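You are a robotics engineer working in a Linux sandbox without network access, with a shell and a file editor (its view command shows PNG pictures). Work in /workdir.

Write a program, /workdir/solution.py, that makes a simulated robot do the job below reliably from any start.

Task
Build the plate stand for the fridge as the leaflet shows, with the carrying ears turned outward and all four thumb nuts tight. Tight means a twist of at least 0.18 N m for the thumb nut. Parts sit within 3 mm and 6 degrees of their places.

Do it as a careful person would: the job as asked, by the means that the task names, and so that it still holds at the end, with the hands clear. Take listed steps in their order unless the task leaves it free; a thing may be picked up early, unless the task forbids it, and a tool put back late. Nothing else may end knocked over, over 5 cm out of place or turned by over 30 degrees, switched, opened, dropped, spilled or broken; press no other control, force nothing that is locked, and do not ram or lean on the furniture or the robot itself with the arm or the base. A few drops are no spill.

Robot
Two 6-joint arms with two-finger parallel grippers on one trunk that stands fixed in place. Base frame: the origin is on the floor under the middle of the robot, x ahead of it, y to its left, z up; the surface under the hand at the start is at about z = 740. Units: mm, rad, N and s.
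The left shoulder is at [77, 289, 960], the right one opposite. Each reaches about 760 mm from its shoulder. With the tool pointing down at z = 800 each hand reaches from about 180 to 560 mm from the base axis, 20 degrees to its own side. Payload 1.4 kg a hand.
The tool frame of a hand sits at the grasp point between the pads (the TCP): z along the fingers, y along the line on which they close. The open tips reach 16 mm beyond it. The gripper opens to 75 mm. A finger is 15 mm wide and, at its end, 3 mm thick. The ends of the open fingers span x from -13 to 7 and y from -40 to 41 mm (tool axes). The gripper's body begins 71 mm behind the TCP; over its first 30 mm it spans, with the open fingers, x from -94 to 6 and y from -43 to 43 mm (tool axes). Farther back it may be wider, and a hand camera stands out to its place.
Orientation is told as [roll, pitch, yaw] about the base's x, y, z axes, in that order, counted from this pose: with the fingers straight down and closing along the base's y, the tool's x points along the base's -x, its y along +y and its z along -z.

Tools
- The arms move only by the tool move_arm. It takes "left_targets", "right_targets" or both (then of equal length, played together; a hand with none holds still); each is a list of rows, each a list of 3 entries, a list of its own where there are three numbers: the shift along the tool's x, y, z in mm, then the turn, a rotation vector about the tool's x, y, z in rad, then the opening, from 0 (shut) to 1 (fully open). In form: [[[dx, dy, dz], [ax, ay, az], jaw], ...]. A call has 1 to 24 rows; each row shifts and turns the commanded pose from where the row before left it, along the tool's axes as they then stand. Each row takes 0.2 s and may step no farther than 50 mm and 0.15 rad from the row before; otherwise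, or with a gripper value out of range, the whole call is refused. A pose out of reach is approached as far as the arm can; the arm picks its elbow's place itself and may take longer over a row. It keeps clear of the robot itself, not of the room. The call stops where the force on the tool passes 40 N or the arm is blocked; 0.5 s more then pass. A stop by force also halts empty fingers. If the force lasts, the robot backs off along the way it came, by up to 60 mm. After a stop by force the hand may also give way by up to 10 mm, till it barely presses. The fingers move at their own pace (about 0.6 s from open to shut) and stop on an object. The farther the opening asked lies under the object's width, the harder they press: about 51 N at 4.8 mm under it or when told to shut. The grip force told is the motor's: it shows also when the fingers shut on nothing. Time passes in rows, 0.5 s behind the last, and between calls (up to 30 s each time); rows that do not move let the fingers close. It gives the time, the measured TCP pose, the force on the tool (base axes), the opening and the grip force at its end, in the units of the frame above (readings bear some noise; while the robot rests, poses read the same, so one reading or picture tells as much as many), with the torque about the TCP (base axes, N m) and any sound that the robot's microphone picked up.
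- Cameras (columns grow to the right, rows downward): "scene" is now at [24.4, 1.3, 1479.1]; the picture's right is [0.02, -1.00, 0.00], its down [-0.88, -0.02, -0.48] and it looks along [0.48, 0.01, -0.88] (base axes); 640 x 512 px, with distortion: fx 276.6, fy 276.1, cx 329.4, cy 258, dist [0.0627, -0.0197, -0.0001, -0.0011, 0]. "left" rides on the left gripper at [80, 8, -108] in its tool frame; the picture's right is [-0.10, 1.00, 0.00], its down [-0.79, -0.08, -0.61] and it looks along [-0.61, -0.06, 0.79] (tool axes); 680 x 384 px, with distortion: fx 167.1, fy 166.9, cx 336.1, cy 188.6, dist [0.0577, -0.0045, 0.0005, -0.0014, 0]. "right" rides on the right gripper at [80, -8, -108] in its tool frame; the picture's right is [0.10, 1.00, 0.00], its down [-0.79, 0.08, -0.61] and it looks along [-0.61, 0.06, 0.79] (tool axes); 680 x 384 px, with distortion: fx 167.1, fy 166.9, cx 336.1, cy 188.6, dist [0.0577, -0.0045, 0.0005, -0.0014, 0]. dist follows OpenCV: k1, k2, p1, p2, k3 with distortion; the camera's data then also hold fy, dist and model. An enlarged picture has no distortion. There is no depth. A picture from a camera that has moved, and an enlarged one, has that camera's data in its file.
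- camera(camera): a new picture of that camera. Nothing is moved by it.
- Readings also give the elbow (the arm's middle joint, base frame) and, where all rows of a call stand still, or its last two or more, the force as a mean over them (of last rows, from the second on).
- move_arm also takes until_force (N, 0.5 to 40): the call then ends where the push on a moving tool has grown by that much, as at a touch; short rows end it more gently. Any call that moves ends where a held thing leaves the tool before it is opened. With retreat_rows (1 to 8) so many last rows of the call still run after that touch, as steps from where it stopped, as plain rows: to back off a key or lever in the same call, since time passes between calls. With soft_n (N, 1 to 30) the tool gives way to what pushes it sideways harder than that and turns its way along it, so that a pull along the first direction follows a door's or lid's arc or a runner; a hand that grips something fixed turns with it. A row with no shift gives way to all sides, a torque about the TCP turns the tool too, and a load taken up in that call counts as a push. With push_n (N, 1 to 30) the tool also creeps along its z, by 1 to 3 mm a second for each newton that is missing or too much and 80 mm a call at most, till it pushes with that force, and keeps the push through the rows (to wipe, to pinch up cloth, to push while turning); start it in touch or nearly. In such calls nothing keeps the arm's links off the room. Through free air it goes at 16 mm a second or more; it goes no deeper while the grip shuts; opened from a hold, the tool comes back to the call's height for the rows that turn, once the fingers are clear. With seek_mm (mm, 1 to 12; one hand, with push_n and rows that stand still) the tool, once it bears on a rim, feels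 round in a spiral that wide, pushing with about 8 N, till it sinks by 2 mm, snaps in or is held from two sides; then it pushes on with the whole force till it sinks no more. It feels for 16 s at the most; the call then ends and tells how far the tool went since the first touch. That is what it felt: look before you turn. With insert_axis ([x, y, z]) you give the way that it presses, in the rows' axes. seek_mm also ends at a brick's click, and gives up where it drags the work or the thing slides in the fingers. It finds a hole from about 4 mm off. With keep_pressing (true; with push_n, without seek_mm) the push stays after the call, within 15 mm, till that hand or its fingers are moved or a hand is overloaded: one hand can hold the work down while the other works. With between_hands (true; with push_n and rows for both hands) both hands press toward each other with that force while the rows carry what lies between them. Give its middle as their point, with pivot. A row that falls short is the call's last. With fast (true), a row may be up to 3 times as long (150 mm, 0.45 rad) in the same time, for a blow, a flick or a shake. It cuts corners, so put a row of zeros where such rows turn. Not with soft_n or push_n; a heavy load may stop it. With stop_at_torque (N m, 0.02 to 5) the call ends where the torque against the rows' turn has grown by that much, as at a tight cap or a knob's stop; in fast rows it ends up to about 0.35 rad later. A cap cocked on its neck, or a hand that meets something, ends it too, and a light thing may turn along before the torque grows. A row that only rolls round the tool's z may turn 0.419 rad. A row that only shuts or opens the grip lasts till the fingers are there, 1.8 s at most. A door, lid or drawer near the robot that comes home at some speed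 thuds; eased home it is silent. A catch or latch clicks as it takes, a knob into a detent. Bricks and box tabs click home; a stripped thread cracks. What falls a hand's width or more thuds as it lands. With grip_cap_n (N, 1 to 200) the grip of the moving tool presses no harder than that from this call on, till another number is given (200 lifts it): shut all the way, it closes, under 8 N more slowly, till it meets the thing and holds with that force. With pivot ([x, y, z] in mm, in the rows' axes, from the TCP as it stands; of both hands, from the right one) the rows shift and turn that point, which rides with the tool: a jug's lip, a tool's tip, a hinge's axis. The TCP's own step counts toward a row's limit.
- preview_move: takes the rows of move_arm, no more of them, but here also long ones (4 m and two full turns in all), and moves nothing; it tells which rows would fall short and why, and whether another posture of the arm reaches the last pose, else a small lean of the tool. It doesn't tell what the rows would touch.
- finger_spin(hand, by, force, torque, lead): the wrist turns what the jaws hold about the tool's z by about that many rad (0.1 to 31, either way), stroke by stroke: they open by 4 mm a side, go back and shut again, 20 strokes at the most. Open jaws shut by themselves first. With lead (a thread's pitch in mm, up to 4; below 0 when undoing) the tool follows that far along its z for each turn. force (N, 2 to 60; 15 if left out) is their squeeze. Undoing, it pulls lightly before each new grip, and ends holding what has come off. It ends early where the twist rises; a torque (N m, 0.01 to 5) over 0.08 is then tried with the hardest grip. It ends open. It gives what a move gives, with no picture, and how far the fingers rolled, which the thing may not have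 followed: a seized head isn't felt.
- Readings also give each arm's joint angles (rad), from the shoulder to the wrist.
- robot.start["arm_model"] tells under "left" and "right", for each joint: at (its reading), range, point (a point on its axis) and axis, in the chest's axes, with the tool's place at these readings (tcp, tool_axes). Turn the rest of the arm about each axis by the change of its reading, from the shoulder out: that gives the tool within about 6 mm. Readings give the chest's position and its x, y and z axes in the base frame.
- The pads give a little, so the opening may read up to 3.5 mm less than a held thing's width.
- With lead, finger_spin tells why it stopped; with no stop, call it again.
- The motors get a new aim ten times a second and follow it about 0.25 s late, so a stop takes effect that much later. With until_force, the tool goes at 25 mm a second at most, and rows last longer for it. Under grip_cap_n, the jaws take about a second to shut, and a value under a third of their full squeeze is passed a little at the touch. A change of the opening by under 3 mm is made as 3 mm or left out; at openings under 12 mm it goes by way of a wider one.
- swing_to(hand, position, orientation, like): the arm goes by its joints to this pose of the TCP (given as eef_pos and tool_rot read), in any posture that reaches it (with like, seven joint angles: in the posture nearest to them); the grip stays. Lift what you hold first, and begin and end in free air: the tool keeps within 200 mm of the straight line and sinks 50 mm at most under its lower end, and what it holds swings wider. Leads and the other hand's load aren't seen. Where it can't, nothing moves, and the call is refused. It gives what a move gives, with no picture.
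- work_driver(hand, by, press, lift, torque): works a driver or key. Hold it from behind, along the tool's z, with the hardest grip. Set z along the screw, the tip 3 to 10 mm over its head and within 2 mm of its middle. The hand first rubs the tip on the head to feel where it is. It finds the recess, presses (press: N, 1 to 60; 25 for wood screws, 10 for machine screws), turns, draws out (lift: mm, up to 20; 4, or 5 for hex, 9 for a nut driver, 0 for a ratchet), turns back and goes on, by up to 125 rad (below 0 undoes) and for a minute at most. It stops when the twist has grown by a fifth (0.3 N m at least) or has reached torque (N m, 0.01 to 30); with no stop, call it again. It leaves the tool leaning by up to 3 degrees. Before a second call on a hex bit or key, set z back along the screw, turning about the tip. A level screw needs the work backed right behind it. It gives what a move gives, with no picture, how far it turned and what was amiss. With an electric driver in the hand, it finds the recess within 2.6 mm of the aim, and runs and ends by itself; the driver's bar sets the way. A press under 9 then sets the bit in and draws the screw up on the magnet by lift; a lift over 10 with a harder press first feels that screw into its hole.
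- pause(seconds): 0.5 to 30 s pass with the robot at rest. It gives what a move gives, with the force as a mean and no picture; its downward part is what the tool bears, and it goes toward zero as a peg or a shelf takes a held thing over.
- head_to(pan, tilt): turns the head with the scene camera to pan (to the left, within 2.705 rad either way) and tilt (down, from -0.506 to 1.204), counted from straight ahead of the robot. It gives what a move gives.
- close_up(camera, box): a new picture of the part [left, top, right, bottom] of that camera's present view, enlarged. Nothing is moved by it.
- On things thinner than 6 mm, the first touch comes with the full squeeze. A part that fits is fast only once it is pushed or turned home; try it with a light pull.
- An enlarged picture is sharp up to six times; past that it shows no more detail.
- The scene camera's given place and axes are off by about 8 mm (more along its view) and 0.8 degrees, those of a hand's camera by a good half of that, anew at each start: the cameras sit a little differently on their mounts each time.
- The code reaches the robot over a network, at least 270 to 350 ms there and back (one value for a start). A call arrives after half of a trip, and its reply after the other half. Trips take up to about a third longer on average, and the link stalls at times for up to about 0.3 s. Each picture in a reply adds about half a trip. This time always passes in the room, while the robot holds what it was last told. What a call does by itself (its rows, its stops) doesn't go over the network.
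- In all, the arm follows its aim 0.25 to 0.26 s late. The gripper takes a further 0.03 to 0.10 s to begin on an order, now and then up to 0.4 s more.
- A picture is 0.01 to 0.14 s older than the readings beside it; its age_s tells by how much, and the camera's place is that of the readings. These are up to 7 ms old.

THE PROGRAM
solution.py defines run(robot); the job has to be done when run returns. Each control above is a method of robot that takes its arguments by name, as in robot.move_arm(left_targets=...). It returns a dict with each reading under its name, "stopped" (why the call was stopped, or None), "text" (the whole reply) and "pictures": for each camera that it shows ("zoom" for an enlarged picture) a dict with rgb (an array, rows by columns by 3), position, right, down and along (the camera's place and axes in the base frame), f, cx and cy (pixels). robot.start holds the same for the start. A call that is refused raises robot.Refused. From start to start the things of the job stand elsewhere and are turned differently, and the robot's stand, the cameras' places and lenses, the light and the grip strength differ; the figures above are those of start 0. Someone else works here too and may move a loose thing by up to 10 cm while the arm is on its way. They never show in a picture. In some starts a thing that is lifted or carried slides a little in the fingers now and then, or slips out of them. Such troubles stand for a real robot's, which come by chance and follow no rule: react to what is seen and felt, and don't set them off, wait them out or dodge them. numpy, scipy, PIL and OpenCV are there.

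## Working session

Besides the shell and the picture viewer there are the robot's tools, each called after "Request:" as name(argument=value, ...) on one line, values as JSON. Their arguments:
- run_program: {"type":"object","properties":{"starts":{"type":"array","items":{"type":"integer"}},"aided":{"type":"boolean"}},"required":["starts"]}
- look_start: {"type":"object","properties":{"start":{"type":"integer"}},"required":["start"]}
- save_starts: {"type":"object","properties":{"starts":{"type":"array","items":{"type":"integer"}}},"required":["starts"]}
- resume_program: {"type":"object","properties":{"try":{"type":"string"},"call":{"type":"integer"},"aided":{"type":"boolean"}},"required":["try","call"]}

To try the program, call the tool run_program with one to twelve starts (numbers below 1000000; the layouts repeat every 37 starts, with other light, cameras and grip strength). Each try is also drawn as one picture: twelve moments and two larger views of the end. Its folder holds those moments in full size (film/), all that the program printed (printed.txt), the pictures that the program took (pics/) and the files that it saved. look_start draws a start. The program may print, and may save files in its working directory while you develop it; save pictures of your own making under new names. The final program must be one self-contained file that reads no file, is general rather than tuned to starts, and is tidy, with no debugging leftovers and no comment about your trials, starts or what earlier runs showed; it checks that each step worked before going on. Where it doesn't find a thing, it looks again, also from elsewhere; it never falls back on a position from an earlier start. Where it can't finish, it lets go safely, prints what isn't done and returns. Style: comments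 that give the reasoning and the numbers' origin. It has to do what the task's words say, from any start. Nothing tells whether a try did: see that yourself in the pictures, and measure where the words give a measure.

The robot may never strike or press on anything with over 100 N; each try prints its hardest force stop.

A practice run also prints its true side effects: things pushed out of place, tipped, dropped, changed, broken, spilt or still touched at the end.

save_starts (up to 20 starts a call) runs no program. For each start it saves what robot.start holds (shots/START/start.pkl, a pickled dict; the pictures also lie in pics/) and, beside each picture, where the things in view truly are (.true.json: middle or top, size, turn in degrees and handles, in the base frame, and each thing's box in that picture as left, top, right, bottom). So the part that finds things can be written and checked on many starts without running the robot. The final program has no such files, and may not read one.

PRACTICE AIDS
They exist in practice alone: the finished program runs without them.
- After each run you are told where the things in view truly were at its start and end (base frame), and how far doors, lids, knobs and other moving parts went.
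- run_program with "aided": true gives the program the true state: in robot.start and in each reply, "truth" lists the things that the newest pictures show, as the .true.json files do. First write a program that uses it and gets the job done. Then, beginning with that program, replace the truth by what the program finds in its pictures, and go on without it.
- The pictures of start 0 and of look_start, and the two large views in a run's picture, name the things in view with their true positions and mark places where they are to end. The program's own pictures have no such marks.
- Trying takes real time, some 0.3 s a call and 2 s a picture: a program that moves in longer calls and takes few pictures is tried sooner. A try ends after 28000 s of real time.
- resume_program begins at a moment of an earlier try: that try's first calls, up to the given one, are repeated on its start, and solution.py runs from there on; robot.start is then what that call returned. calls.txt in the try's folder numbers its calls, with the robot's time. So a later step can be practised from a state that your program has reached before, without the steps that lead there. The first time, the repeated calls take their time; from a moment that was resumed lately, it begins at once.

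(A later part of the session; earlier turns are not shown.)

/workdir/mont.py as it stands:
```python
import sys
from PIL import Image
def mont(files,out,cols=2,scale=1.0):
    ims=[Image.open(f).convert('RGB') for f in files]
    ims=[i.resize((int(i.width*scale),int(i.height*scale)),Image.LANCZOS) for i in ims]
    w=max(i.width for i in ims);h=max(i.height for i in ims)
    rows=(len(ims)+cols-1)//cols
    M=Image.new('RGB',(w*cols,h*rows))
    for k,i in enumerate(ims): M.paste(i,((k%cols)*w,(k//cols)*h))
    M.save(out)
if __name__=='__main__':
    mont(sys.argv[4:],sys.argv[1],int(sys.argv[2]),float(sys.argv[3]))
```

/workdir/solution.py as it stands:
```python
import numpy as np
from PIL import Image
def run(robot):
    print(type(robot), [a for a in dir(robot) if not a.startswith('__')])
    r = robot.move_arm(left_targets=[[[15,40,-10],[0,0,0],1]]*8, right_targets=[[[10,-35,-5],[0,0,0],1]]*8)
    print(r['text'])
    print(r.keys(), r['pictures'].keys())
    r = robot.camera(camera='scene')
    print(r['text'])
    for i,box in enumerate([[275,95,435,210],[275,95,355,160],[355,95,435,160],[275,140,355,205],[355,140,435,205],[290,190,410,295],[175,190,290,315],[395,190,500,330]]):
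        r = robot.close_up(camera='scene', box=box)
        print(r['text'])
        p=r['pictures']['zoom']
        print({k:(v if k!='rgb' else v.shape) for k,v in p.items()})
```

View /workdir/tmp/a.png

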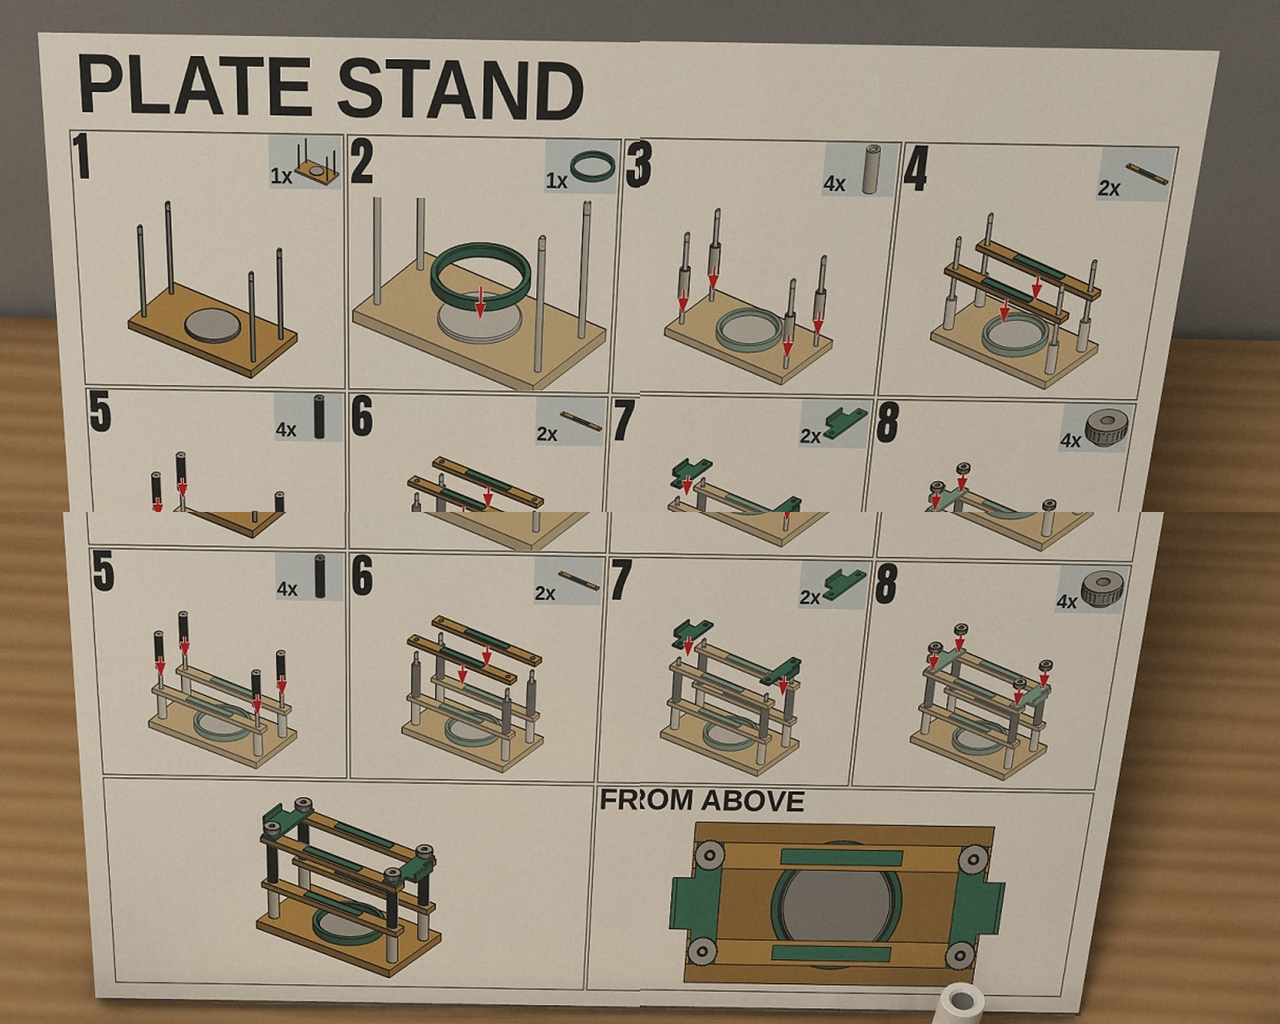

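View /workdir/tmp/b.png

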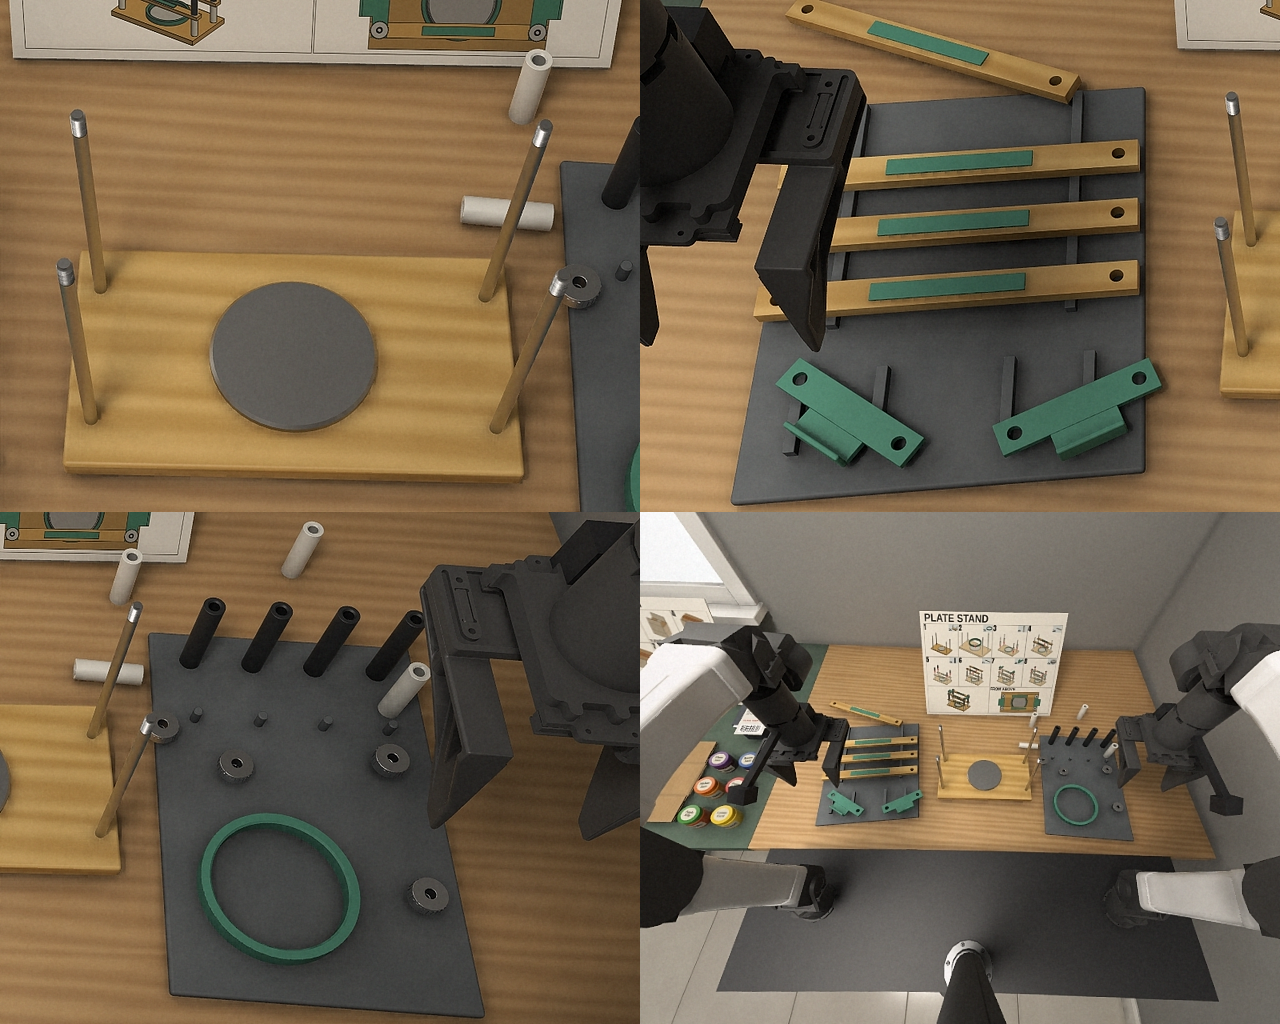

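```bash
cd /workdir; cat > tab.py <<'EOF'
import json,sys
for s in map(int,sys.argv[1:]):
    seen={}
    for c in ['scene','left','right']:
        for t in json.load(open(f'shots/{s}/pics/000_{c}.true.json'))['things']:
            seen[(t['name'],tuple(t['centre']))]=t
    print('START',s)
    by={}
    for (n,c),t in seen.items(): by.setdefault(n,[]).append(t)
    for n in sorted(by):
        print('  ',n,by[n][0]['size'],' | '.join('%d,%d,%d y%d%s'%(*t['centre'],t['yaw'],' T%d'%t['tilt'] if t['tilt'] else '') for t in by[n]))
EOF
python3 tab.py $(seq 0 19)
```

```text
START 0
   carrying ear [114.0, 44.0, 16.0] 302,352,764 y-120 | 309,187,764 y-62
   long sleeve [18.0, 18.0, 78.0] 535,-253,787 y-93 | 532,-307,787 y-93 | 529,-361,787 y-93 | 526,-415,787 y-93
   plate bar [270.0, 24.0, 12.0] 404,295,762 y-84 | 458,301,762 y-84 | 512,306,762 y-84 | 635,358,754 y70 T3
   plate ring [120.0, 120.0, 14.0] 320,-292,755 y-95
   plate stand base [270.0, 150.0, 192.0] 407,-39,836 y-90
   short sleeve [18.0, 18.0, 58.0] 610,-200,769 y52 | 521,-180,748 y-5 T90 | 645,-364,769 y-12 | 489,-418,777 y34
START 1
   carrying ear [114.0, 44.0, 16.0] 345,320,764 y-88 | 349,113,759 y132 T11
   long sleeve [18.0, 18.0, 78.0] 585,-299,787 y-90 | 585,-353,787 y-90 | 585,-407,787 y-90 | 585,-461,787 y-90
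   plate bar [270.0, 24.0, 12.0] 435,251,762 y-87 | 489,254,762 y-87 | 542,256,762 y-87 | 596,258,762 y-87
   plate ring [120.0, 120.0, 14.0] 355,-400,755 y-90
   plate stand base [270.0, 150.0, 192.0] 445,-89,836 y-165
   short sleeve [18.0, 18.0, 58.0] 679,-357,769 y36 | 669,-271,769 y-123 | 636,-379,769 y-162 | 532,-441,777 y-174
START 2
   carrying ear [114.0, 44.0, 16.0] 291,448,762 y-126 T7 | 333,292,756 y-11
   long sleeve [18.0, 18.0, 78.0] 535,-99,787 y-90 | 535,-153,787 y-90 | 535,-207,787 y-90 | 535,-261,787 y-90
   plate bar [270.0, 24.0, 12.0] 403,446,762 y-78 | 456,457,762 y-78 | 509,468,762 y-78 | 562,479,762 y-78
   plate ring [120.0, 120.0, 14.0] 278,-230,755 y-1
   plate stand base [270.0, 150.0, 192.0] 444,104,836 y-166
   short sleeve [18.0, 18.0, 58.0] 577,-28,769 y37 | 647,-157,769 y-152 | 715,-127,769 y153 | 652,-203,769 y-15
START 3
   carrying ear [114.0, 44.0, 16.0] 265,348,761 y3 T13 | 256,248,762 y107 T6
   long sleeve [18.0, 18.0, 78.0] 535,-249,787 y-90 | 535,-303,787 y-90 | 535,-357,787 y-90 | 535,-411,787 y-90
   plate bar [270.0, 24.0, 12.0] 353,266,762 y-90 | 407,266,762 y-90 | 611,343,746 y78 | 515,266,762 y-90
   plate ring [120.0, 120.0, 14.0] 305,-350,755 y-90
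   plate stand base [270.0, 150.0, 192.0] 437,-23,836 y155
   short sleeve [18.0, 18.0, 58.0] 561,-185,769 y65 | 609,-294,769 y133 | 495,-396,777 y121 | 618,-386,769 y-101
START 4
   carrying ear [114.0, 44.0, 16.0] 314,308,764 y-90 | 311,167,764 y-17
   long sleeve [18.0, 18.0, 78.0] 535,-299,787 y-90 | 535,-353,787 y-90 | 535,-407,787 y-90 | 535,-461,787 y-90
   plate bar [270.0, 24.0, 12.0] 401,236,762 y-90 | 455,236,762 y-90 | 509,236,762 y-90 | 645,274,754 y-117 T3
   plate ring [120.0, 120.0, 14.0] 300,-479,755 y-152
   plate stand base [270.0, 150.0, 192.0] 463,-53,836 y155
   short sleeve [18.0, 18.0, 58.0] 578,-279,769 y45 | 600,-236,769 y-63 | 471,-427,777 y127 | 475,-461,777 y-90
START 5
   carrying ear [114.0, 44.0, 16.0] 234,369,764 y-89 | 236,225,764 y-89
   long sleeve [18.0, 18.0, 78.0] 480,-255,787 y-89 | 481,-309,787 y-89 | 482,-363,787 y-89 | 483,-417,787 y-89
   plate bar [270.0, 24.0, 12.0] 321,298,762 y-89 | 375,299,762 y-89 | 429,300,762 y-89 | 522,287,746 y-88
   plate ring [120.0, 120.0, 14.0] 258,-422,755 y-44
   plate stand base [270.0, 150.0, 192.0] 371,-28,836 y-6
   short sleeve [18.0, 18.0, 58.0] 530,-167,769 y21 | 478,-170,769 y156 | 636,-358,769 y66 | 571,-408,769 y0
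START 6
   carrying ear [114.0, 44.0, 16.0] 279,528,764 y-90 | 250,387,763 y111 T15
   long sleeve [18.0, 18.0, 78.0] 535,-99,787 y-90 | 535,-153,787 y-90 | 535,-207,787 y-90 | 535,-261,787 y-90
   plate bar [270.0, 24.0, 12.0] 366,456,762 y-90 | 420,457,762 y-90 | 474,457,762 y-90 | 537,455,762 y87
   plate ring [120.0, 120.0, 14.0] 305,-200,755 y-90
   plate stand base [270.0, 150.0, 192.0] 449,116,836 y-116
   short sleeve [18.0, 18.0, 58.0] 613,-60,769 y-101 | 625,-145,769 y129 | 488,-216,777 y-173 | 612,-244,769 y91
START 7
   carrying ear [114.0, 44.0, 16.0] 360,313,764 y-95 | 348,156,764 y113
   long sleeve [18.0, 18.0, 78.0] 585,-299,787 y-90 | 585,-353,787 y-90 | 585,-407,787 y-90 | 585,-461,787 y-90
   plate bar [270.0, 24.0, 12.0] 439,233,762 y-95 | 493,228,762 y-95 | 547,223,762 y-95 | 600,218,762 y-95
   plate ring [120.0, 120.0, 14.0] 347,-505,754 y-31 T7
   plate stand base [270.0, 150.0, 192.0] 490,-63,836 y167
   short sleeve [18.0, 18.0, 58.0] 647,-325,769 y-124 | 551,-320,777 y166 | 525,-407,777 y-90 | 705,-420,769 y-72
START 8
   carrying ear [114.0, 44.0, 16.0] 288,444,764 y-71 | 308,244,761 y156 T13
   long sleeve [18.0, 18.0, 78.0] 520,-155,787 y-87 | 522,-209,787 y-87 | 525,-263,787 y-87 | 527,-317,787 y-87
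   plate bar [270.0, 24.0, 12.0] 374,376,762 y-81 | 427,384,762 y-81 | 481,393,762 y-81 | 534,402,762 y-81
   plate ring [120.0, 120.0, 14.0] 290,-317,755 y165
   plate stand base [270.0, 150.0, 192.0] 409,44,836 y3
   short sleeve [18.0, 18.0, 58.0] 525,-108,769 y-128 | 494,-71,769 y91 | 631,-257,769 y164 | 611,-296,769 y-102
START 9
   carrying ear [114.0, 44.0, 16.0] 216,367,764 y144 | 259,140,755 y4 T18
   long sleeve [18.0, 18.0, 78.0] 485,-249,787 y-90 | 485,-303,787 y-90 | 485,-357,787 y-90 | 485,-411,787 y-90
   plate bar [270.0, 24.0, 12.0] 329,291,762 y-85 | 382,296,762 y-85 | 436,301,762 y-85 | 490,306,762 y-85
   plate ring [120.0, 120.0, 14.0] 245,-275,755 y19
   plate stand base [270.0, 150.0, 192.0] 410,-39,836 y-88
   short sleeve [18.0, 18.0, 58.0] 437,-296,777 y-9 | 619,-267,769 y172 | 662,-344,769 y149 | 564,-385,769 y-140
START 10
   carrying ear [114.0, 44.0, 16.0] 296,376,764 y-93 | 288,232,764 y-93
   long sleeve [18.0, 18.0, 78.0] 535,-249,787 y-90 | 535,-303,787 y-90 | 535,-357,787 y-90 | 535,-411,787 y-90
   plate bar [270.0, 24.0, 12.0] 378,299,762 y-93 | 432,296,762 y-93 | 486,294,762 y-93 | 566,276,757 y-83 T9
   plate ring [120.0, 120.0, 14.0] 295,-389,755 y86
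   plate stand base [270.0, 150.0, 192.0] 426,-54,836 y16
   short sleeve [18.0, 18.0, 58.0] 665,-281,769 y180 | 571,-196,769 y-57 | 672,-411,769 y-51 | 498,-354,777 y-124
START 11
   carrying ear [114.0, 44.0, 16.0] 241,498,764 y110 | 256,336,764 y46
   long sleeve [18.0, 18.0, 78.0] 486,-104,787 y-92 | 484,-158,787 y-92 | 482,-212,787 y-92 | 480,-266,787 y-92
   plate bar [270.0, 24.0, 12.0] 338,472,762 y-89 | 400,437,762 y-88 | 454,440,762 y-88 | 508,442,762 y-88
   plate ring [120.0, 120.0, 14.0] 237,-199,755 y93
   plate stand base [270.0, 150.0, 192.0] 346,106,836 y-166
   short sleeve [18.0, 18.0, 58.0] 609,-163,769 y43 | 457,-35,748 y-2 T90 | 422,-210,777 y-92 | 550,-203,769 y148
START 12
   carrying ear [114.0, 44.0, 16.0] 296,406,764 y72 | 360,241,762 y-105 T13
   long sleeve [18.0, 18.0, 78.0] 535,-149,787 y-90 | 535,-203,787 y-90 | 535,-257,787 y-90 | 535,-311,787 y-90
   plate bar [270.0, 24.0, 12.0] 398,374,762 y-71 | 449,392,762 y-71 | 500,410,762 y-71 | 603,460,746 y107 T180
   plate ring [120.0, 120.0, 14.0] 295,-239,755 y145
   plate stand base [270.0, 150.0, 192.0] 426,50,836 y4
   short sleeve [18.0, 18.0, 58.0] 562,-66,769 y-28 | 489,-75,769 y109 | 475,-257,777 y-90 | 664,-264,769 y123
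START 13
   carrying ear [114.0, 44.0, 16.0] 393,373,764 y-59 | 378,223,753 y-157 T8
   long sleeve [18.0, 18.0, 78.0] 585,-149,787 y-90 | 585,-203,787 y-90 | 585,-257,787 y-90 | 585,-311,787 y-90
   plate bar [270.0, 24.0, 12.0] 464,387,762 y-85 | 518,391,762 y-85 | 572,396,762 y-85 | 707,449,746 y120
   plate ring [120.0, 120.0, 14.0] 347,-223,755 y-2
   plate stand base [270.0, 150.0, 192.0] 441,54,836 y162
   short sleeve [18.0, 18.0, 58.0] 656,-100,769 y-170 | 636,-46,769 y96 | 544,-257,777 y-62 | 525,-311,777 y-90
START 14
   carrying ear [114.0, 44.0, 16.0] 235,308,764 y167 T11 | 229,139,758 y53 T13
   long sleeve [18.0, 18.0, 78.0] 486,-250,787 y-90 | 486,-304,787 y-90 | 487,-358,787 y-90 | 487,-412,787 y-90
   plate bar [270.0, 24.0, 12.0] 324,280,762 y-83 | 378,287,762 y-83 | 431,293,762 y-83 | 485,300,762 y-83
   plate ring [120.0, 120.0, 14.0] 257,-352,755 y-90
   plate stand base [270.0, 150.0, 192.0] 411,-61,836 y-157
   short sleeve [18.0, 18.0, 58.0] 581,-281,769 y-109 | 442,-187,748 y-179 T90 | 440,-340,777 y111 | 654,-386,769 y16
START 15
   carrying ear [114.0, 44.0, 16.0] 262,468,764 y-87 | 217,305,764 y-130
   long sleeve [18.0, 18.0, 78.0] 485,-149,787 y-90 | 485,-203,787 y-90 | 485,-257,787 y-90 | 485,-311,787 y-90
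   plate bar [270.0, 24.0, 12.0] 325,390,762 y-87 | 379,392,762 y-87 | 433,395,762 y-87 | 523,405,756 y-98 T4
   plate ring [120.0, 120.0, 14.0] 245,-272,755 y161
   plate stand base [270.0, 150.0, 192.0] 325,78,836 y78
   short sleeve [18.0, 18.0, 58.0] 507,-87,769 y124 | 567,-130,769 y105 | 672,-170,769 y-128
   thumb nut [27.0, 27.0, 15.0] 357,-309,755 y83
START 16
   carrying ear [114.0, 44.0, 16.0] 251,348,762 y148 T7 | 272,200,760 y124 T11
   long sleeve [18.0, 18.0, 78.0] 477,-190,787 y-88 | 478,-244,787 y-88 | 480,-298,787 y-88 | 481,-352,787 y-88
   plate bar [270.0, 24.0, 12.0] 344,333,762 y-85 | 397,337,762 y-85 | 451,342,762 y-85 | 548,368,750 y89 T10
   plate ring [120.0, 120.0, 14.0] 250,-298,755 y-88
   plate stand base [270.0, 150.0, 192.0] 318,-44,836 y2
   short sleeve [18.0, 18.0, 58.0] 535,-205,769 y167 | 530,-129,769 y177 | 523,-311,769 y-156 | 653,-279,769 y40
START 17
   carrying ear [114.0, 44.0, 16.0] 285,467,764 y-78 | 305,305,763 y131 T8
   long sleeve [18.0, 18.0, 78.0] 535,-149,787 y-90 | 535,-203,787 y-90 | 535,-257,787 y-90 | 535,-311,787 y-90
   plate bar [270.0, 24.0, 12.0] 384,414,762 y-78 | 437,426,762 y-78 | 490,437,762 y-78 | 543,449,762 y-78
   plate ring [120.0, 120.0, 14.0] 335,-235,755 y1
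   plate stand base [270.0, 150.0, 192.0] 414,71,836 y-10
   short sleeve [18.0, 18.0, 58.0] 586,-175,769 y-103 | 475,-203,777 y-90 | 593,-220,769 y-46 | 501,-240,777 y-55
START 18
   carrying ear [114.0, 44.0, 16.0] 235,466,764 y-56 | 214,336,764 y133
   long sleeve [18.0, 18.0, 78.0] 485,-149,787 y-90 | 485,-203,787 y-90 | 485,-257,787 y-90 | 485,-311,787 y-90
   plate bar [270.0, 24.0, 12.0] 313,413,762 y-92 | 367,411,762 y-92 | 421,409,762 y-92 | 475,408,762 y-92
   plate ring [120.0, 120.0, 14.0] 250,-321,755 y114
   plate stand base [270.0, 150.0, 192.0] 424,77,836 y-47
   short sleeve [18.0, 18.0, 58.0] 424,-126,777 y128 | 541,-192,769 y14 | 626,-240,769 y35 | 562,-287,769 y88
START 19
   carrying ear [114.0, 44.0, 16.0] 238,522,764 y-93 | 210,304,754 y2 T14
   long sleeve [18.0, 18.0, 78.0] 485,-99,787 y-90 | 485,-153,787 y-90 | 485,-207,787 y-90 | 485,-261,787 y-90
   plate bar [270.0, 24.0, 12.0] 320,445,762 y-93 | 374,442,762 y-93 | 480,506,761 y79 T3 | 555,463,746 y88
   plate ring [120.0, 120.0, 14.0] 255,-200,755 y-90
   plate stand base [270.0, 150.0, 192.0] 324,112,836 y3
   short sleeve [18.0, 18.0, 58.0] 453,-84,777 y85 | 426,3,769 y-62 | 563,-219,769 y-104 | 425,-261,777 y-90
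```

```bash
cd /workdir; cat > kin.py <<'EOF'
import numpy as np, pickle
from scipy.spatial.transform import Rotation as Rot
R0=np.diag([-1.,1,-1])
def rotv(v):
    return Rot.from_rotvec(v).as_matrix()
def rpy(r): return Rot.from_euler('xyz',r).as_matrix()@R0
class Arm:
    def __init__(s,start,side):
        m=start['arm_model'][side]; k=[0,1,3,4,5,6]
        s.at=np.array(m['at'])[k]; s.rng=np.array(m['range'])[k]
        c=np.array(start['chest position'])
        s.pt=np.array(m['point'])[k]+c; s.ax=np.array(m['axis'])[k]; s.ax/=np.linalg.norm(s.ax,axis=1)[:,None]
        s.tcp=np.array(m['tcp'])+c; A=np.array(m['tool_axes']).T
        u,_,v=np.linalg.svd(A); s.R=u@v
    def fk(s,q,full=False):
        R=np.eye(3);t=np.zeros(3);P=[];A=[]
        for i in range(6):
            P.append(R@s.pt[i]+t);A.append(R@s.ax[i])
            Ri=rotv(s.ax[i]*(q[i]-s.at[i]))
            t=R@(s.pt[i]-Ri@s.pt[i])+t; R=R@Ri
        if full: return R@s.tcp+t,R@s.R,np.array(P),np.array(A)
        return R@s.tcp+t,R@s.R
if __name__=='__main__':
    np.set_printoptions(precision=2,suppress=True,linewidth=150)
    for st in (0,1,5):
      d=pickle.load(open(f'shots/{st}/start.pkl','rb'))
      print(d['chest position'],d['chest axes'],d['head pan, tilt'])
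      for side in ('left','right'):
        a=Arm(d,side)
        p,R,P,A=a.fk(np.array([0,0,np.pi/2,0,np.pi/2,0]),True)
        print(side,p,'\n',R,'\n',np.hstack([P,A]))
    d=pickle.load(open(f'shots/0/start.pkl','rb'))
    a=Arm(d,'left'); print(a.fk([0.03, -0.152, 1.822, 1.449, 1.581, 0.031]))
EOF
python3 kin.py; python3 mont.py tmp/a.png 4 0.6 $(for i in $(seq 0 19); do echo shots/$i/pics/000_scene.png; done)
```

```text
[0.0, 0.0, 959.9] [[1.0, 0.0, 0.0], [0.0, 1.0, 0.0], [0.0, 0.0, 1.0]] [0.019, 1.066]
left [ 565.35  300.05 1239.88] 
 [[-0. -0.  1.]
 [-0.  1.  0.]
 [-1. -0. -0.]] 
 [[  60.    300.    919.      0.      0.     -1.  ]
 [  80.02  300.    959.9    -0.      1.      0.  ]
 [  79.99  300.02 1223.87   -0.      1.     -0.  ]
 [ 325.    300.02 1283.94   -0.      1.      0.  ]
 [ 399.06  300.   1323.46    0.      0.      1.  ]
 [ 434.31  300.07 1283.91   -1.     -0.      0.  ]]
right [ 565.35 -299.96 1239.97] 
 [[ 0.  0.  1.]
 [ 0.  1. -0.]
 [-1.  0.  0.]] 
 [[  60.   -300.    919.      0.      0.      1.  ]
 [  79.95 -299.98  959.9     0.      1.      0.  ]
 [  80.   -300.   1223.94    0.      1.      0.  ]
 [ 324.96 -300.01 1283.95    0.      1.     -0.  ]
 [ 399.02 -300.   1323.51    0.     -0.     -1.  ]
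 [ 434.27 -300.01 1283.96    1.     -0.      0.  ]]
[-0.2, 0.0, 960.2] [[1.0, 0.0, 0.0], [0.0, 1.0, 0.0], [0.0, 0.0, 1.0]] [-0.01, 1.004]
left [ 565.04  300.   1240.25] 
 [[ 0. -0.  1.]
 [ 0.  1.  0.]
 [-1.  0.  0.]] 
 [[  59.8   300.    919.3     0.      0.     -1.  ]
 [  79.82  299.98  960.2     0.      1.      0.  ]
 [  79.77  299.97 1224.19    0.      1.      0.  ]
 [ 324.77  300.02 1284.16    0.      1.      0.  ]
 [ 398.77  299.98 1323.65   -0.      0.      1.  ]
 [ 434.08  299.96 1284.2    -1.     -0.     -0.  ]]
right [ 565.05 -299.94 1240.11] 
 [[-0. -0.  1.]
 [-0.  1.  0.]
 [-1. -0. -0.]] 
 [[  59.8  -300.    919.3     0.      0.      1.  ]
 [  79.81 -299.98  960.2    -0.      1.      0.  ]
 [  79.85 -299.99 1224.18   -0.      1.     -0.  ]
 [ 324.84 -299.91 1284.15   -0.      1.     -0.  ]
 [ 398.78 -299.95 1323.65   -0.     -0.     -1.  ]
 [ 434.15 -299.96 1284.12    1.      0.     -0.  ]]
[-0.3, -0.1, 960.0] [[1.0, 0.0, 0.0], [0.0, 1.0, 0.0], [0.0, 0.0, 1.0]] [-0.113, 1.07]
left [ 564.97  299.92 1239.97] 
 [[ 0. -0.  1.]
 [-0.  1.  0.]
 [-1. -0.  0.]] 
 [[  59.7   299.9   919.1     0.      0.     -1.  ]
 [  79.71  299.84  960.      0.      1.      0.  ]
 [  79.65  299.88 1224.      0.      1.      0.  ]
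 [ 324.68  299.81 1283.98    0.      1.     -0.  ]
 [ 398.67  299.83 1323.49   -0.      0.      1.  ]
 [ 434.    299.95 1284.01   -1.      0.     -0.  ]]
right [ 565.04 -300.08 1239.91] 
 [[-0.  0.  1.]
 [-0.  1. -0.]
 [-1. -0. -0.]] 
 [[  59.7  -300.1   919.1     0.      0.      1.  ]
 [  79.74 -300.05  960.     -0.      1.      0.  ]
 [  79.68 -300.09 1224.02   -0.      1.     -0.  ]
 [ 324.77 -300.07 1284.02   -0.      1.     -0.  ]
 [ 398.75 -300.09 1323.46   -0.     -0.     -1.  ]
 [ 434.07 -300.06 1283.93    1.     -0.     -0.  ]]
(array([ 251.11,  294.63, 1015.04]), array([[-1.  , -0.  ,  0.02],
       [-0.  ,  1.  ,  0.01],
       [-0.02,  0.01, -1.  ]]))
```

View /workdir/tmp/a.png

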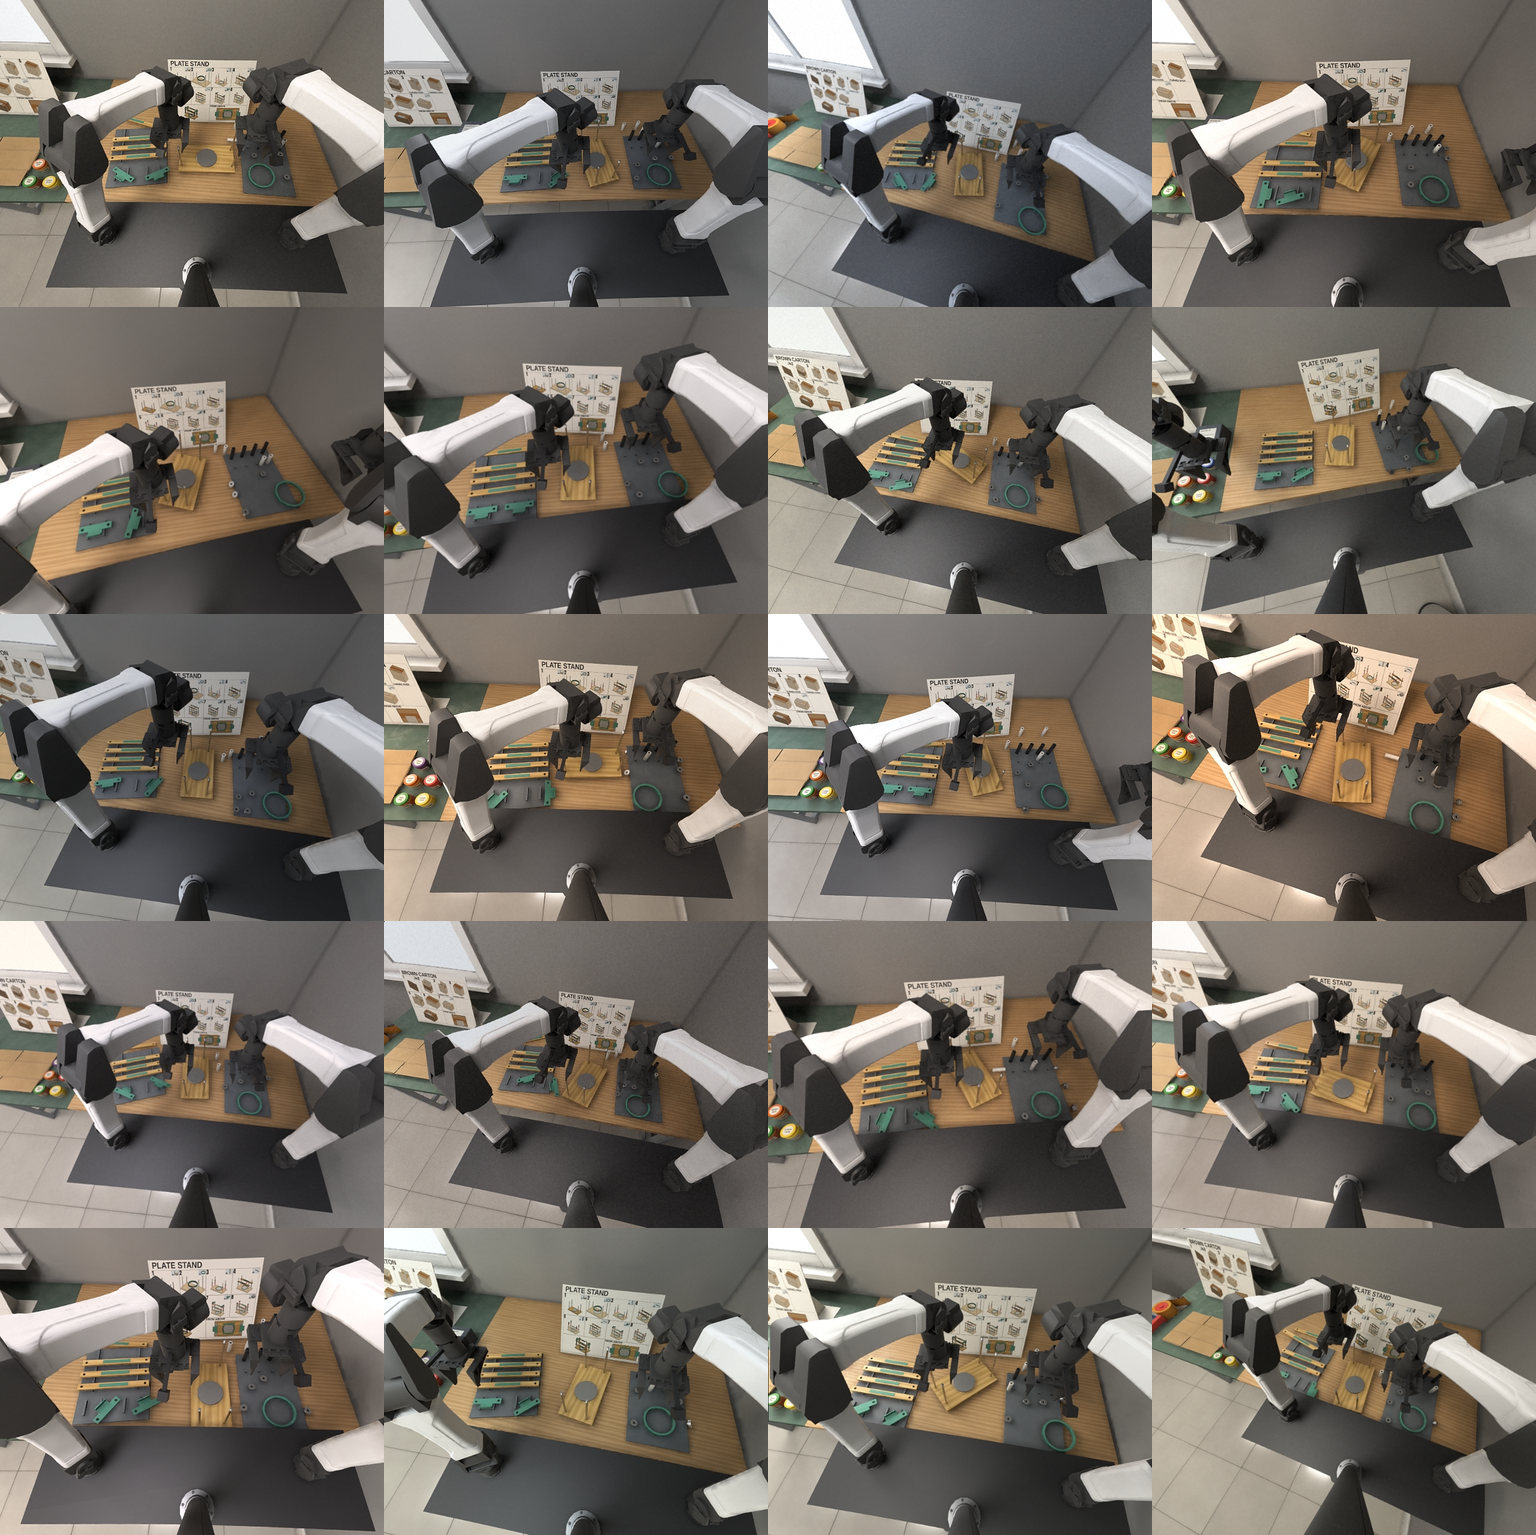

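```bash
cd /workdir; python3 - <<'EOF'
import pickle,numpy as np
for s in range(20):
    d=pickle.load(open(f'shots/{s}/start.pkl','rb'))
    P=d['pictures']
    print(s,d['head pan, tilt'],P['scene']['position'],P['scene']['f'],P['scene']['rgb'].shape,P['left']['f'],P['right']['f'],P['left']['rgb'].shape,d['left_eef_pos'],d['right_eef_pos'],d['left_tool_rot'],d['right_tool_rot'])
EOF
mkdir -p src; cat > src/k0.py <<'EOF'
import numpy as np, cv2, time, pickle, os
from scipy.spatial.transform import Rotation as Rot
DOWN=np.diag([-1.,1,-1])
def rotv(v): return Rot.from_rotvec(v).as_matrix()
def logR(R): return Rot.from_matrix(R).as_rotvec()
def Rz(a): return rotv([0,0,a])
def Ry(a): return rotv([0,a,0])
def Rx(a): return rotv([a,0,0])
def rpy(r): return Rot.from_euler('xyz',r).as_matrix()@DOWN
SG={'left':1.,'right':-1.}
LO=np.array([-2.583,-1.536,0.035,-1.536,0.035,-2.059]);HI=np.array([3.019,2.059,3.054,1.536,3.107,2.059])
FA=np.hypot(245,60);FB=np.arctan2(60,245)
def fk(side,q):
    s=SG[side]; B=Rz(-s*q[0]); o=np.array([60,300*s,960.])
    p=np.array([20,0,0.])+Ry(q[1])@[0,0,264]
    a=q[1]+q[2]-np.pi/2
    p=p+Ry(a)@[245,0,60]
    a+=q[3]; p=p+Ry(a)@[74.05,0,0]
    R=Ry(a)@Rz(s*(q[4]-np.pi/2))@Rx(-s*q[5])@np.array([[0,0,1],[0,1,0],[-1,0,0.]])
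    p=p+R@[44,0,166.3]
    return o+B@p,B@R
def ik(side,p,R):
    s=SG[side]; w=p-R@[44,0,166.3]-np.array([60,300*s,960.])
    az=np.arctan2(w[1],w[0]); B=Rz(-az); w=B@w; L=B@R
    z=L[:,2]; b=np.arcsin(np.clip(z[1],-1,1)); a=np.arctan2(-z[2],z[0])
    M=(Ry(a)@Rz(b)).T@L
    roll=np.arctan2(M[2,1],M[1,1])
    x=w[0]-20-74.05*np.cos(a); h=w[2]+74.05*np.sin(a)
    d=np.hypot(x,h); c=(d*d-264**2-FA**2)/(2*264*FA)
    if abs(c)>1: return None
    e=np.arccos(c)
    q1=np.arctan2(x,h)-np.arctan2(FA*np.sin(e),264+FA*np.cos(e))
    q2=e+FB
    return np.array([-s*az,q1,q2,a-(q1+q2-np.pi/2),np.pi/2+s*b,-s*roll])
def margin(q):
    return -1 if q is None else min((q-LO).min(),(HI-q).min())
EOF
python3 - <<'EOF'
exec(open('src/k0.py').read())
np.set_printoptions(precision=3,suppress=True,linewidth=150)
for s in range(3):
  d=pickle.load(open(f'shots/{s}/start.pkl','rb'))
  for side in SG:
    q=np.array(d[side+'_joint angles'])[[0,1,3,4,5,6]]
    p,R=fk(side,q); print(p-d[side+'_eef_pos'],logR(R.T@rpy(d[side+'_tool_rot'])),ik(side,p,R)-q)
import kin
a=kin.Arm(d,'right');q=np.array([.3,.2,1.2,.6,1.0,.9]);print(a.fk(q)[0]-fk('right',q)[0],logR(a.fk(q)[1].T@fk('right',q)[1]),ik('right',*fk('right',q)))
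a=kin.Arm(d,'left');print(a.fk(q)[0]-fk('left',q)[0],logR(a.fk(q)[1].T@fk('left',q)[1]),ik('left',*fk('left',q)))
# reach ranges
for roll in (0,90):
  for z in (750,785,860,930,960,1000,1030,1060):
    out=[]
    for pit in (0,10,20,30,40,50,60):
        ok=[r for r in range(60,760,5) if margin(ik('left',np.array([60+r,300,z]),Ry(-np.radians(pit))@Rz(np.radians(roll))@DOWN))>0.03]
        out.append('%d:%s'%(pit,(ok[0],ok[-1]) if ok else None))
    print(roll,z,' '.join(out))
EOF
```

```text
0 [0.019, 1.066] [2.4400e+01 1.3000e+00 1.4791e+03] 276.6 (512, 640, 3) 167.1 167.1 (384, 680, 3) [323.3, 94.1, 967.4] [287.1, -168.8, 1017.0] [-0.002, -0.016, -0.001] [0.013, -0.004, 0.002]
1 [-0.01, 1.004] [ 2.9100e+01 -9.0000e-01  1.4836e+03] 254.6 (512, 640, 3) 167.1 167.1 (384, 680, 3) [272.2, 34.3, 1001.7] [354.3, -309.4, 968.3] [0.002, -0.012, -0.007] [0.01, -0.012, 0.013]
2 [0.257, 0.93] [  31.5   20.2 1489.3] 251.0 (512, 640, 3) 167.1 167.1 (384, 680, 3) [336.3, 210.5, 990.2] [313.0, -120.8, 967.9] [0.007, -0.011, -0.002] [-0.005, -0.014, 0.009]
3 [0.021, 1.044] [  26.2    1.5 1480.8] 298.0 (512, 640, 3) 167.1 167.1 (384, 680, 3) [272.3, 39.9, 1004.3] [227.0, -500.4, 967.5] [-0.001, -0.016, -0.003] [-0.004, 0.021, -0.005]
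4 [-0.206, 0.949] [  31.2  -16.2 1487.9] 313.2 (512, 640, 3) 167.1 167.1 (384, 680, 3) [268.0, 52.6, 968.1] [204.4, -507.3, 1028.8] [0.014, -0.003, -0.007] [-0.016, 0.004, -0.005]
5 [-0.113, 1.07] [  23.8   -7.9 1478.9] 294.4 (512, 640, 3) 167.1 167.1 (384, 680, 3) [269.7, 55.3, 968.2] [317.2, -234.9, 1006.6] [-0.004, -0.018, -0.004] [0.01, -0.007, 0.0]
6 [0.197, 1.037] [  25.3   14.2 1481.2] 242.6 (512, 640, 3) 167.1 167.1 (384, 680, 3) [299.7, 148.1, 1001.6] [300.5, -145.0, 999.5] [-0.014, -0.004, 0.0] [0.012, -0.005, 0.003]
7 [-0.18, 1.122] [  19.1  -11.8 1475.4] 253.8 (512, 640, 3) 167.1 167.1 (384, 680, 3) [301.7, 390.8, 967.3] [297.0, -296.6, 967.7] [0.02, 0.019, 0.006] [0.01, -0.01, 0.003]
8 [0.136, 1.061] [  24.2    9.7 1479.4] 272.7 (512, 640, 3) 167.1 167.1 (384, 680, 3) [307.1, 138.8, 1002.1] [288.7, -166.5, 994.1] [0.0, -0.016, 0.0] [0.014, -0.002, 0.0]
9 [0.019, 1.096] [2.2200e+01 1.3000e+00 1.4771e+03] 294.6 (512, 640, 3) 167.1 167.1 (384, 680, 3) [273.5, 36.2, 967.8] [329.9, -215.9, 967.3] [-0.005, -0.019, -0.005] [0.014, -0.005, 0.003]
10 [0.038, 1.072] [  24.     2.6 1478.8] 268.5 (512, 640, 3) 167.1 167.1 (384, 680, 3) [274.3, 26.8, 969.0] [211.0, -504.1, 969.5] [-0.006, -0.019, -0.003] [0.0, 0.007, -0.01]
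11 [0.264, 1.117] [  18.2   17.4 1475.7] 326.0 (512, 640, 3) 167.1 167.1 (384, 680, 3) [342.8, 196.1, 968.4] [313.1, -114.3, 968.5] [-0.016, -0.009, -0.002] [0.014, -0.003, 0.002]
12 [0.086, 1.058] [  24.9    6.  1479.8] 246.1 (512, 640, 3) 167.1 167.1 (384, 680, 3) [316.4, 105.0, 969.2] [300.5, -146.3, 968.2] [-0.017, -0.005, -0.002] [0.017, -0.007, 0.0]
13 [0.187, 1.016] [  26.9   13.8 1482.7] 253.9 (512, 640, 3) 167.1 167.1 (384, 680, 3) [297.3, 152.2, 1006.2] [307.3, -129.4, 968.5] [-0.018, -0.006, 0.0] [0.018, -0.007, 0.005]
14 [-0.058, 1.077] [  23.6   -4.  1478.4] 298.4 (512, 640, 3) 167.1 167.1 (384, 680, 3) [271.6, 44.9, 969.0] [358.7, -303.7, 968.5] [-0.003, -0.015, -0.004] [0.011, -0.014, 0.012]
15 [0.134, 1.112] [  20.4    8.9 1476. ] 271.9 (512, 640, 3) 167.1 167.1 (384, 680, 3) [313.3, 114.3, 968.9] [314.9, -110.9, 968.3] [-0.018, -0.003, -0.002] [0.014, -0.004, 0.004]
16 [0.012, 1.124] [2.0000e+01 8.0000e-01 1.4752e+03] 320.6 (512, 640, 3) 167.1 167.1 (384, 680, 3) [267.7, 64.3, 968.0] [280.2, -180.8, 1006.3] [0.0, -0.016, -0.004] [0.012, -0.002, 0.0]
17 [0.176, 1.033] [  25.9   12.8 1481.6] 320.3 (512, 640, 3) 167.1 167.1 (384, 680, 3) [265.5, 452.3, 965.9] [298.7, -149.6, 1002.2] [0.004, 0.026, 0.002] [0.011, -0.004, 0.0]
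18 [0.161, 1.084] [  22.2   11.1 1477.9] 305.7 (512, 640, 3) 167.1 167.1 (384, 680, 3) [304.7, 140.5, 968.1] [283.0, -175.8, 1004.9] [-0.007, -0.008, 0.0] [0.014, -0.002, 0.002]
19 [0.342, 1.122] [  17.2   22.6 1473.3] 255.9 (512, 640, 3) 167.1 167.1 (384, 680, 3) [335.4, 209.9, 967.7] [262.3, -72.1, 968.2] [-0.007, -0.007, 0.0] [-0.019, 0.005, 0.003]
[-0.005  0.301 -0.405] [ 0.002 -0.002  0.   ] [-0.  0. -0.  0.  0.  0.]
[ 0.084  0.212 -0.162] [ 0.001 -0.001  0.   ] [ 0.  0. -0.  0.  0. -0.]
[-0.381 -0.165 -0.235] [-0.     0.001 -0.002] [ 0. -0.  0.  0.  0. -0.]
[0.057 0.088 0.271] [0.    0.    0.001] [-0.  0.  0.  0.  0. -0.]
[-0.063 -0.039  0.514] [0.    0.001 0.   ] [ 0. -0.  0. -0.  0.  0.]
[ 0.236 -0.078 -0.047] [ 0.002  0.    -0.002] [ 0.  0.  0. -0.  0.  0.]
[0.072 0.135 0.132] [ 0. -0.  0.] [0.3 0.2 1.2 0.6 1.  0.9]
[0.069 0.136 0.129] [0. 0. 0.] [0.3 0.2 1.2 0.6 1.  0.9]
0 750 0:(65, 490) 10:(105, 530) 20:(150, 575) 30:(195, 615) 40:(235, 655) 50:(270, 690) 60:(330, 715)
0 785 0:(60, 485) 10:(80, 525) 20:(130, 570) 30:(180, 615) 40:(230, 655) 50:(270, 690) 60:(300, 720)
0 860 0:(60, 470) 10:(60, 510) 20:(60, 555) 30:(65, 600) 40:(115, 640) 50:(205, 680) 60:(280, 715)
0 930 0:(60, 425) 10:(60, 485) 20:(60, 530) 30:(60, 575) 40:(75, 620) 50:(125, 665) 60:(170, 705)
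0 960 0:(60, 400) 10:(60, 465) 20:(60, 515) 30:(60, 560) 40:(75, 610) 50:(100, 655) 60:(155, 695)
0 1000 0:(110, 340) 10:(85, 430) 20:(70, 490) 30:(60, 540) 40:(75, 590) 50:(100, 635) 60:(125, 680)
0 1030 0:None 10:(125, 385) 20:(95, 465) 30:(75, 520) 40:(75, 570) 50:(100, 620) 60:(125, 665)
0 1060 0:None 10:(200, 310) 20:(130, 430) 30:(95, 495) 40:(75, 550) 50:(100, 600) 60:(125, 650)
90 750 0:(100, 530) 10:(145, 575) 20:(185, 615) 30:(225, 650) 40:(260, 685) 50:(65, 715) 60:(80, 730)
90 785 0:(75, 530) 10:(120, 570) 20:(170, 610) 30:(220, 650) 40:(260, 685) 50:(65, 715) 60:(80, 735)
90 860 0:(60, 510) 10:(60, 555) 20:(60, 600) 30:(60, 640) 40:(60, 680) 50:(65, 715) 60:(80, 740)
90 930 0:(60, 470) 10:(60, 530) 20:(70, 575) 30:(85, 620) 40:(105, 665) 50:(120, 700) 60:(135, 730)
90 960 0:(85, 440) 10:(75, 510) 20:(80, 560) 30:(95, 610) 40:(115, 650) 50:(130, 690) 60:(145, 725)
90 1000 0:(145, 380) 10:(115, 475) 20:(100, 540) 30:(110, 590) 40:(120, 635) 50:(135, 680) 60:(150, 715)
90 1030 0:None 10:(150, 440) 20:(125, 520) 30:(120, 570) 40:(130, 620) 50:(140, 665) 60:(150, 705)
90 1060 0:None 10:(215, 375) 20:(150, 490) 30:(130, 550) 40:(135, 600) 50:(145, 650) 60:(155, 690)
```

```bash
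cd /workdir; cat > src/m0.py <<'EOF'
class Bot:
    def __init__(s,robot):
        s.r=robot; s.last=dict(robot.start); s.jaw={'left':1.,'right':1.}
        s.log=[]
    def take(s,r):
        s.last.update({k:v for k,v in r.items() if k!='pictures'}); return r
    def pose(s,side): return np.array(s.last[side+'_eef_pos']),rpy(s.last[side+'_tool_rot'])
    def q(s,side): return np.array(s.last[side+'_joint angles'])[[0,1,3,4,5,6]]
    def rows(s,side,poses,jaw=None):
        p,R=s.pose(side); out=[]
        if jaw is not None: s.jaw[side]=jaw
        for p2,R2 in poses:
            out.append([list(map(float,R.T@(p2-p))),list(map(float,logR(R.T@R2))),float(s.jaw[side])]); p,R=p2,R2
        return out
    def line(s,side,p2,R2,step=40,astep=0.12):
        p,R=s.pose(side); w=logR(R.T@R2)
        n=int(max(1,np.ceil(np.linalg.norm(p2-p)/step),np.ceil(np.linalg.norm(w)/astep)))
        return [(p+(p2-p)*k/n,R@rotv(w*k/n)) for k in range(1,n+1)]
    def jline(s,side,q2,step=40,astep=0.12):
        q=s.q(side)
        for n in range(1,200):
            P=[fk(side,q+(q2-q)*k/n) for k in range(n+1)]
            if all(np.linalg.norm(b[0]-a[0])<step and np.linalg.norm(logR(a[1].T@b[1]))<astep for a,b in zip(P,P[1:])): return P[1:]
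    def play(s,side,rows,**kw):
        for i in range(0,len(rows),24):
            r=s.take(s.r.move_arm(**{side+'_targets':rows[i:i+24]},**kw))
            if r['stopped']: print('STOP',r['stopped']); break
        return r
    def go(s,side,p,R,jaw=None,joint=False,**kw):
        p=np.array(p,float)
        poses=s.jline(side,ik(side,p,R)) if joint else s.line(side,p,R)
        return s.play(side,s.rows(side,poses,jaw),**kw)
    def pic(s,cam):
        p=s.r.camera(camera=cam)['pictures'][cam]; s.base=p; return p
    def zoom(s,cam,box):
        return s.r.close_up(camera=cam,box=[float(b) for b in box])['pictures']['zoom']
def proj(c,P):
    P=np.atleast_2d(P)-c['position']; z=P@c['along']; x=P@c['right']/z; y=P@c['down']/z
    if 'dist' in c:
        k1,k2,p1,p2,k3=c['dist']; r=x*x+y*y; g=1+r*(k1+r*(k2+r*k3))
        x,y=x*g+2*p1*x*y+p2*(r+2*x*x),y*g+p1*(r+2*y*y)+2*p2*x*y
    return np.stack([c['cx']+c['f']*x,c['cy']+c.get('fy',c['f'])*y],1)
def park(b):
    for side in SG:
        p,R=b.pose(side)
        b.go(side,p+[30,0,50],Ry(-0.4)@R)
        b.go(side,[330,400*SG[side],1170],Rz(0.3*SG[side])@Ry(-1.1)@DOWN,joint=True)
EOF
cat > src/e_survey.py <<'EOF'
def run(robot):
    t0=time.time(); b=Bot(robot)
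    print(os.getcwd(), os.path.exists('/workdir/kin.py'))
    park(b); print(b.last['text'],time.time()-t0)
    r=b.take(robot.head_to(pan=0.0,tilt=1.03)); print(r['text'],list(r['pictures']),time.time()-t0)
    c=b.pic('scene'); print(time.time()-t0)
    for y in (350,30,-330):
        u=proj(c,np.array([[460,y,760.]]))[0]; w=c['f']*0.42
        z=b.zoom('scene',[u[0]-w,u[1]-w*.8,u[0]+w,u[1]+w*.8]); print(z['f'],time.time()-t0)
    if 'truth' in b.last: print(b.last['truth'])
EOF
cat src/k0.py src/m0.py src/e_survey.py > solution.py
```

```text
(no output)
```

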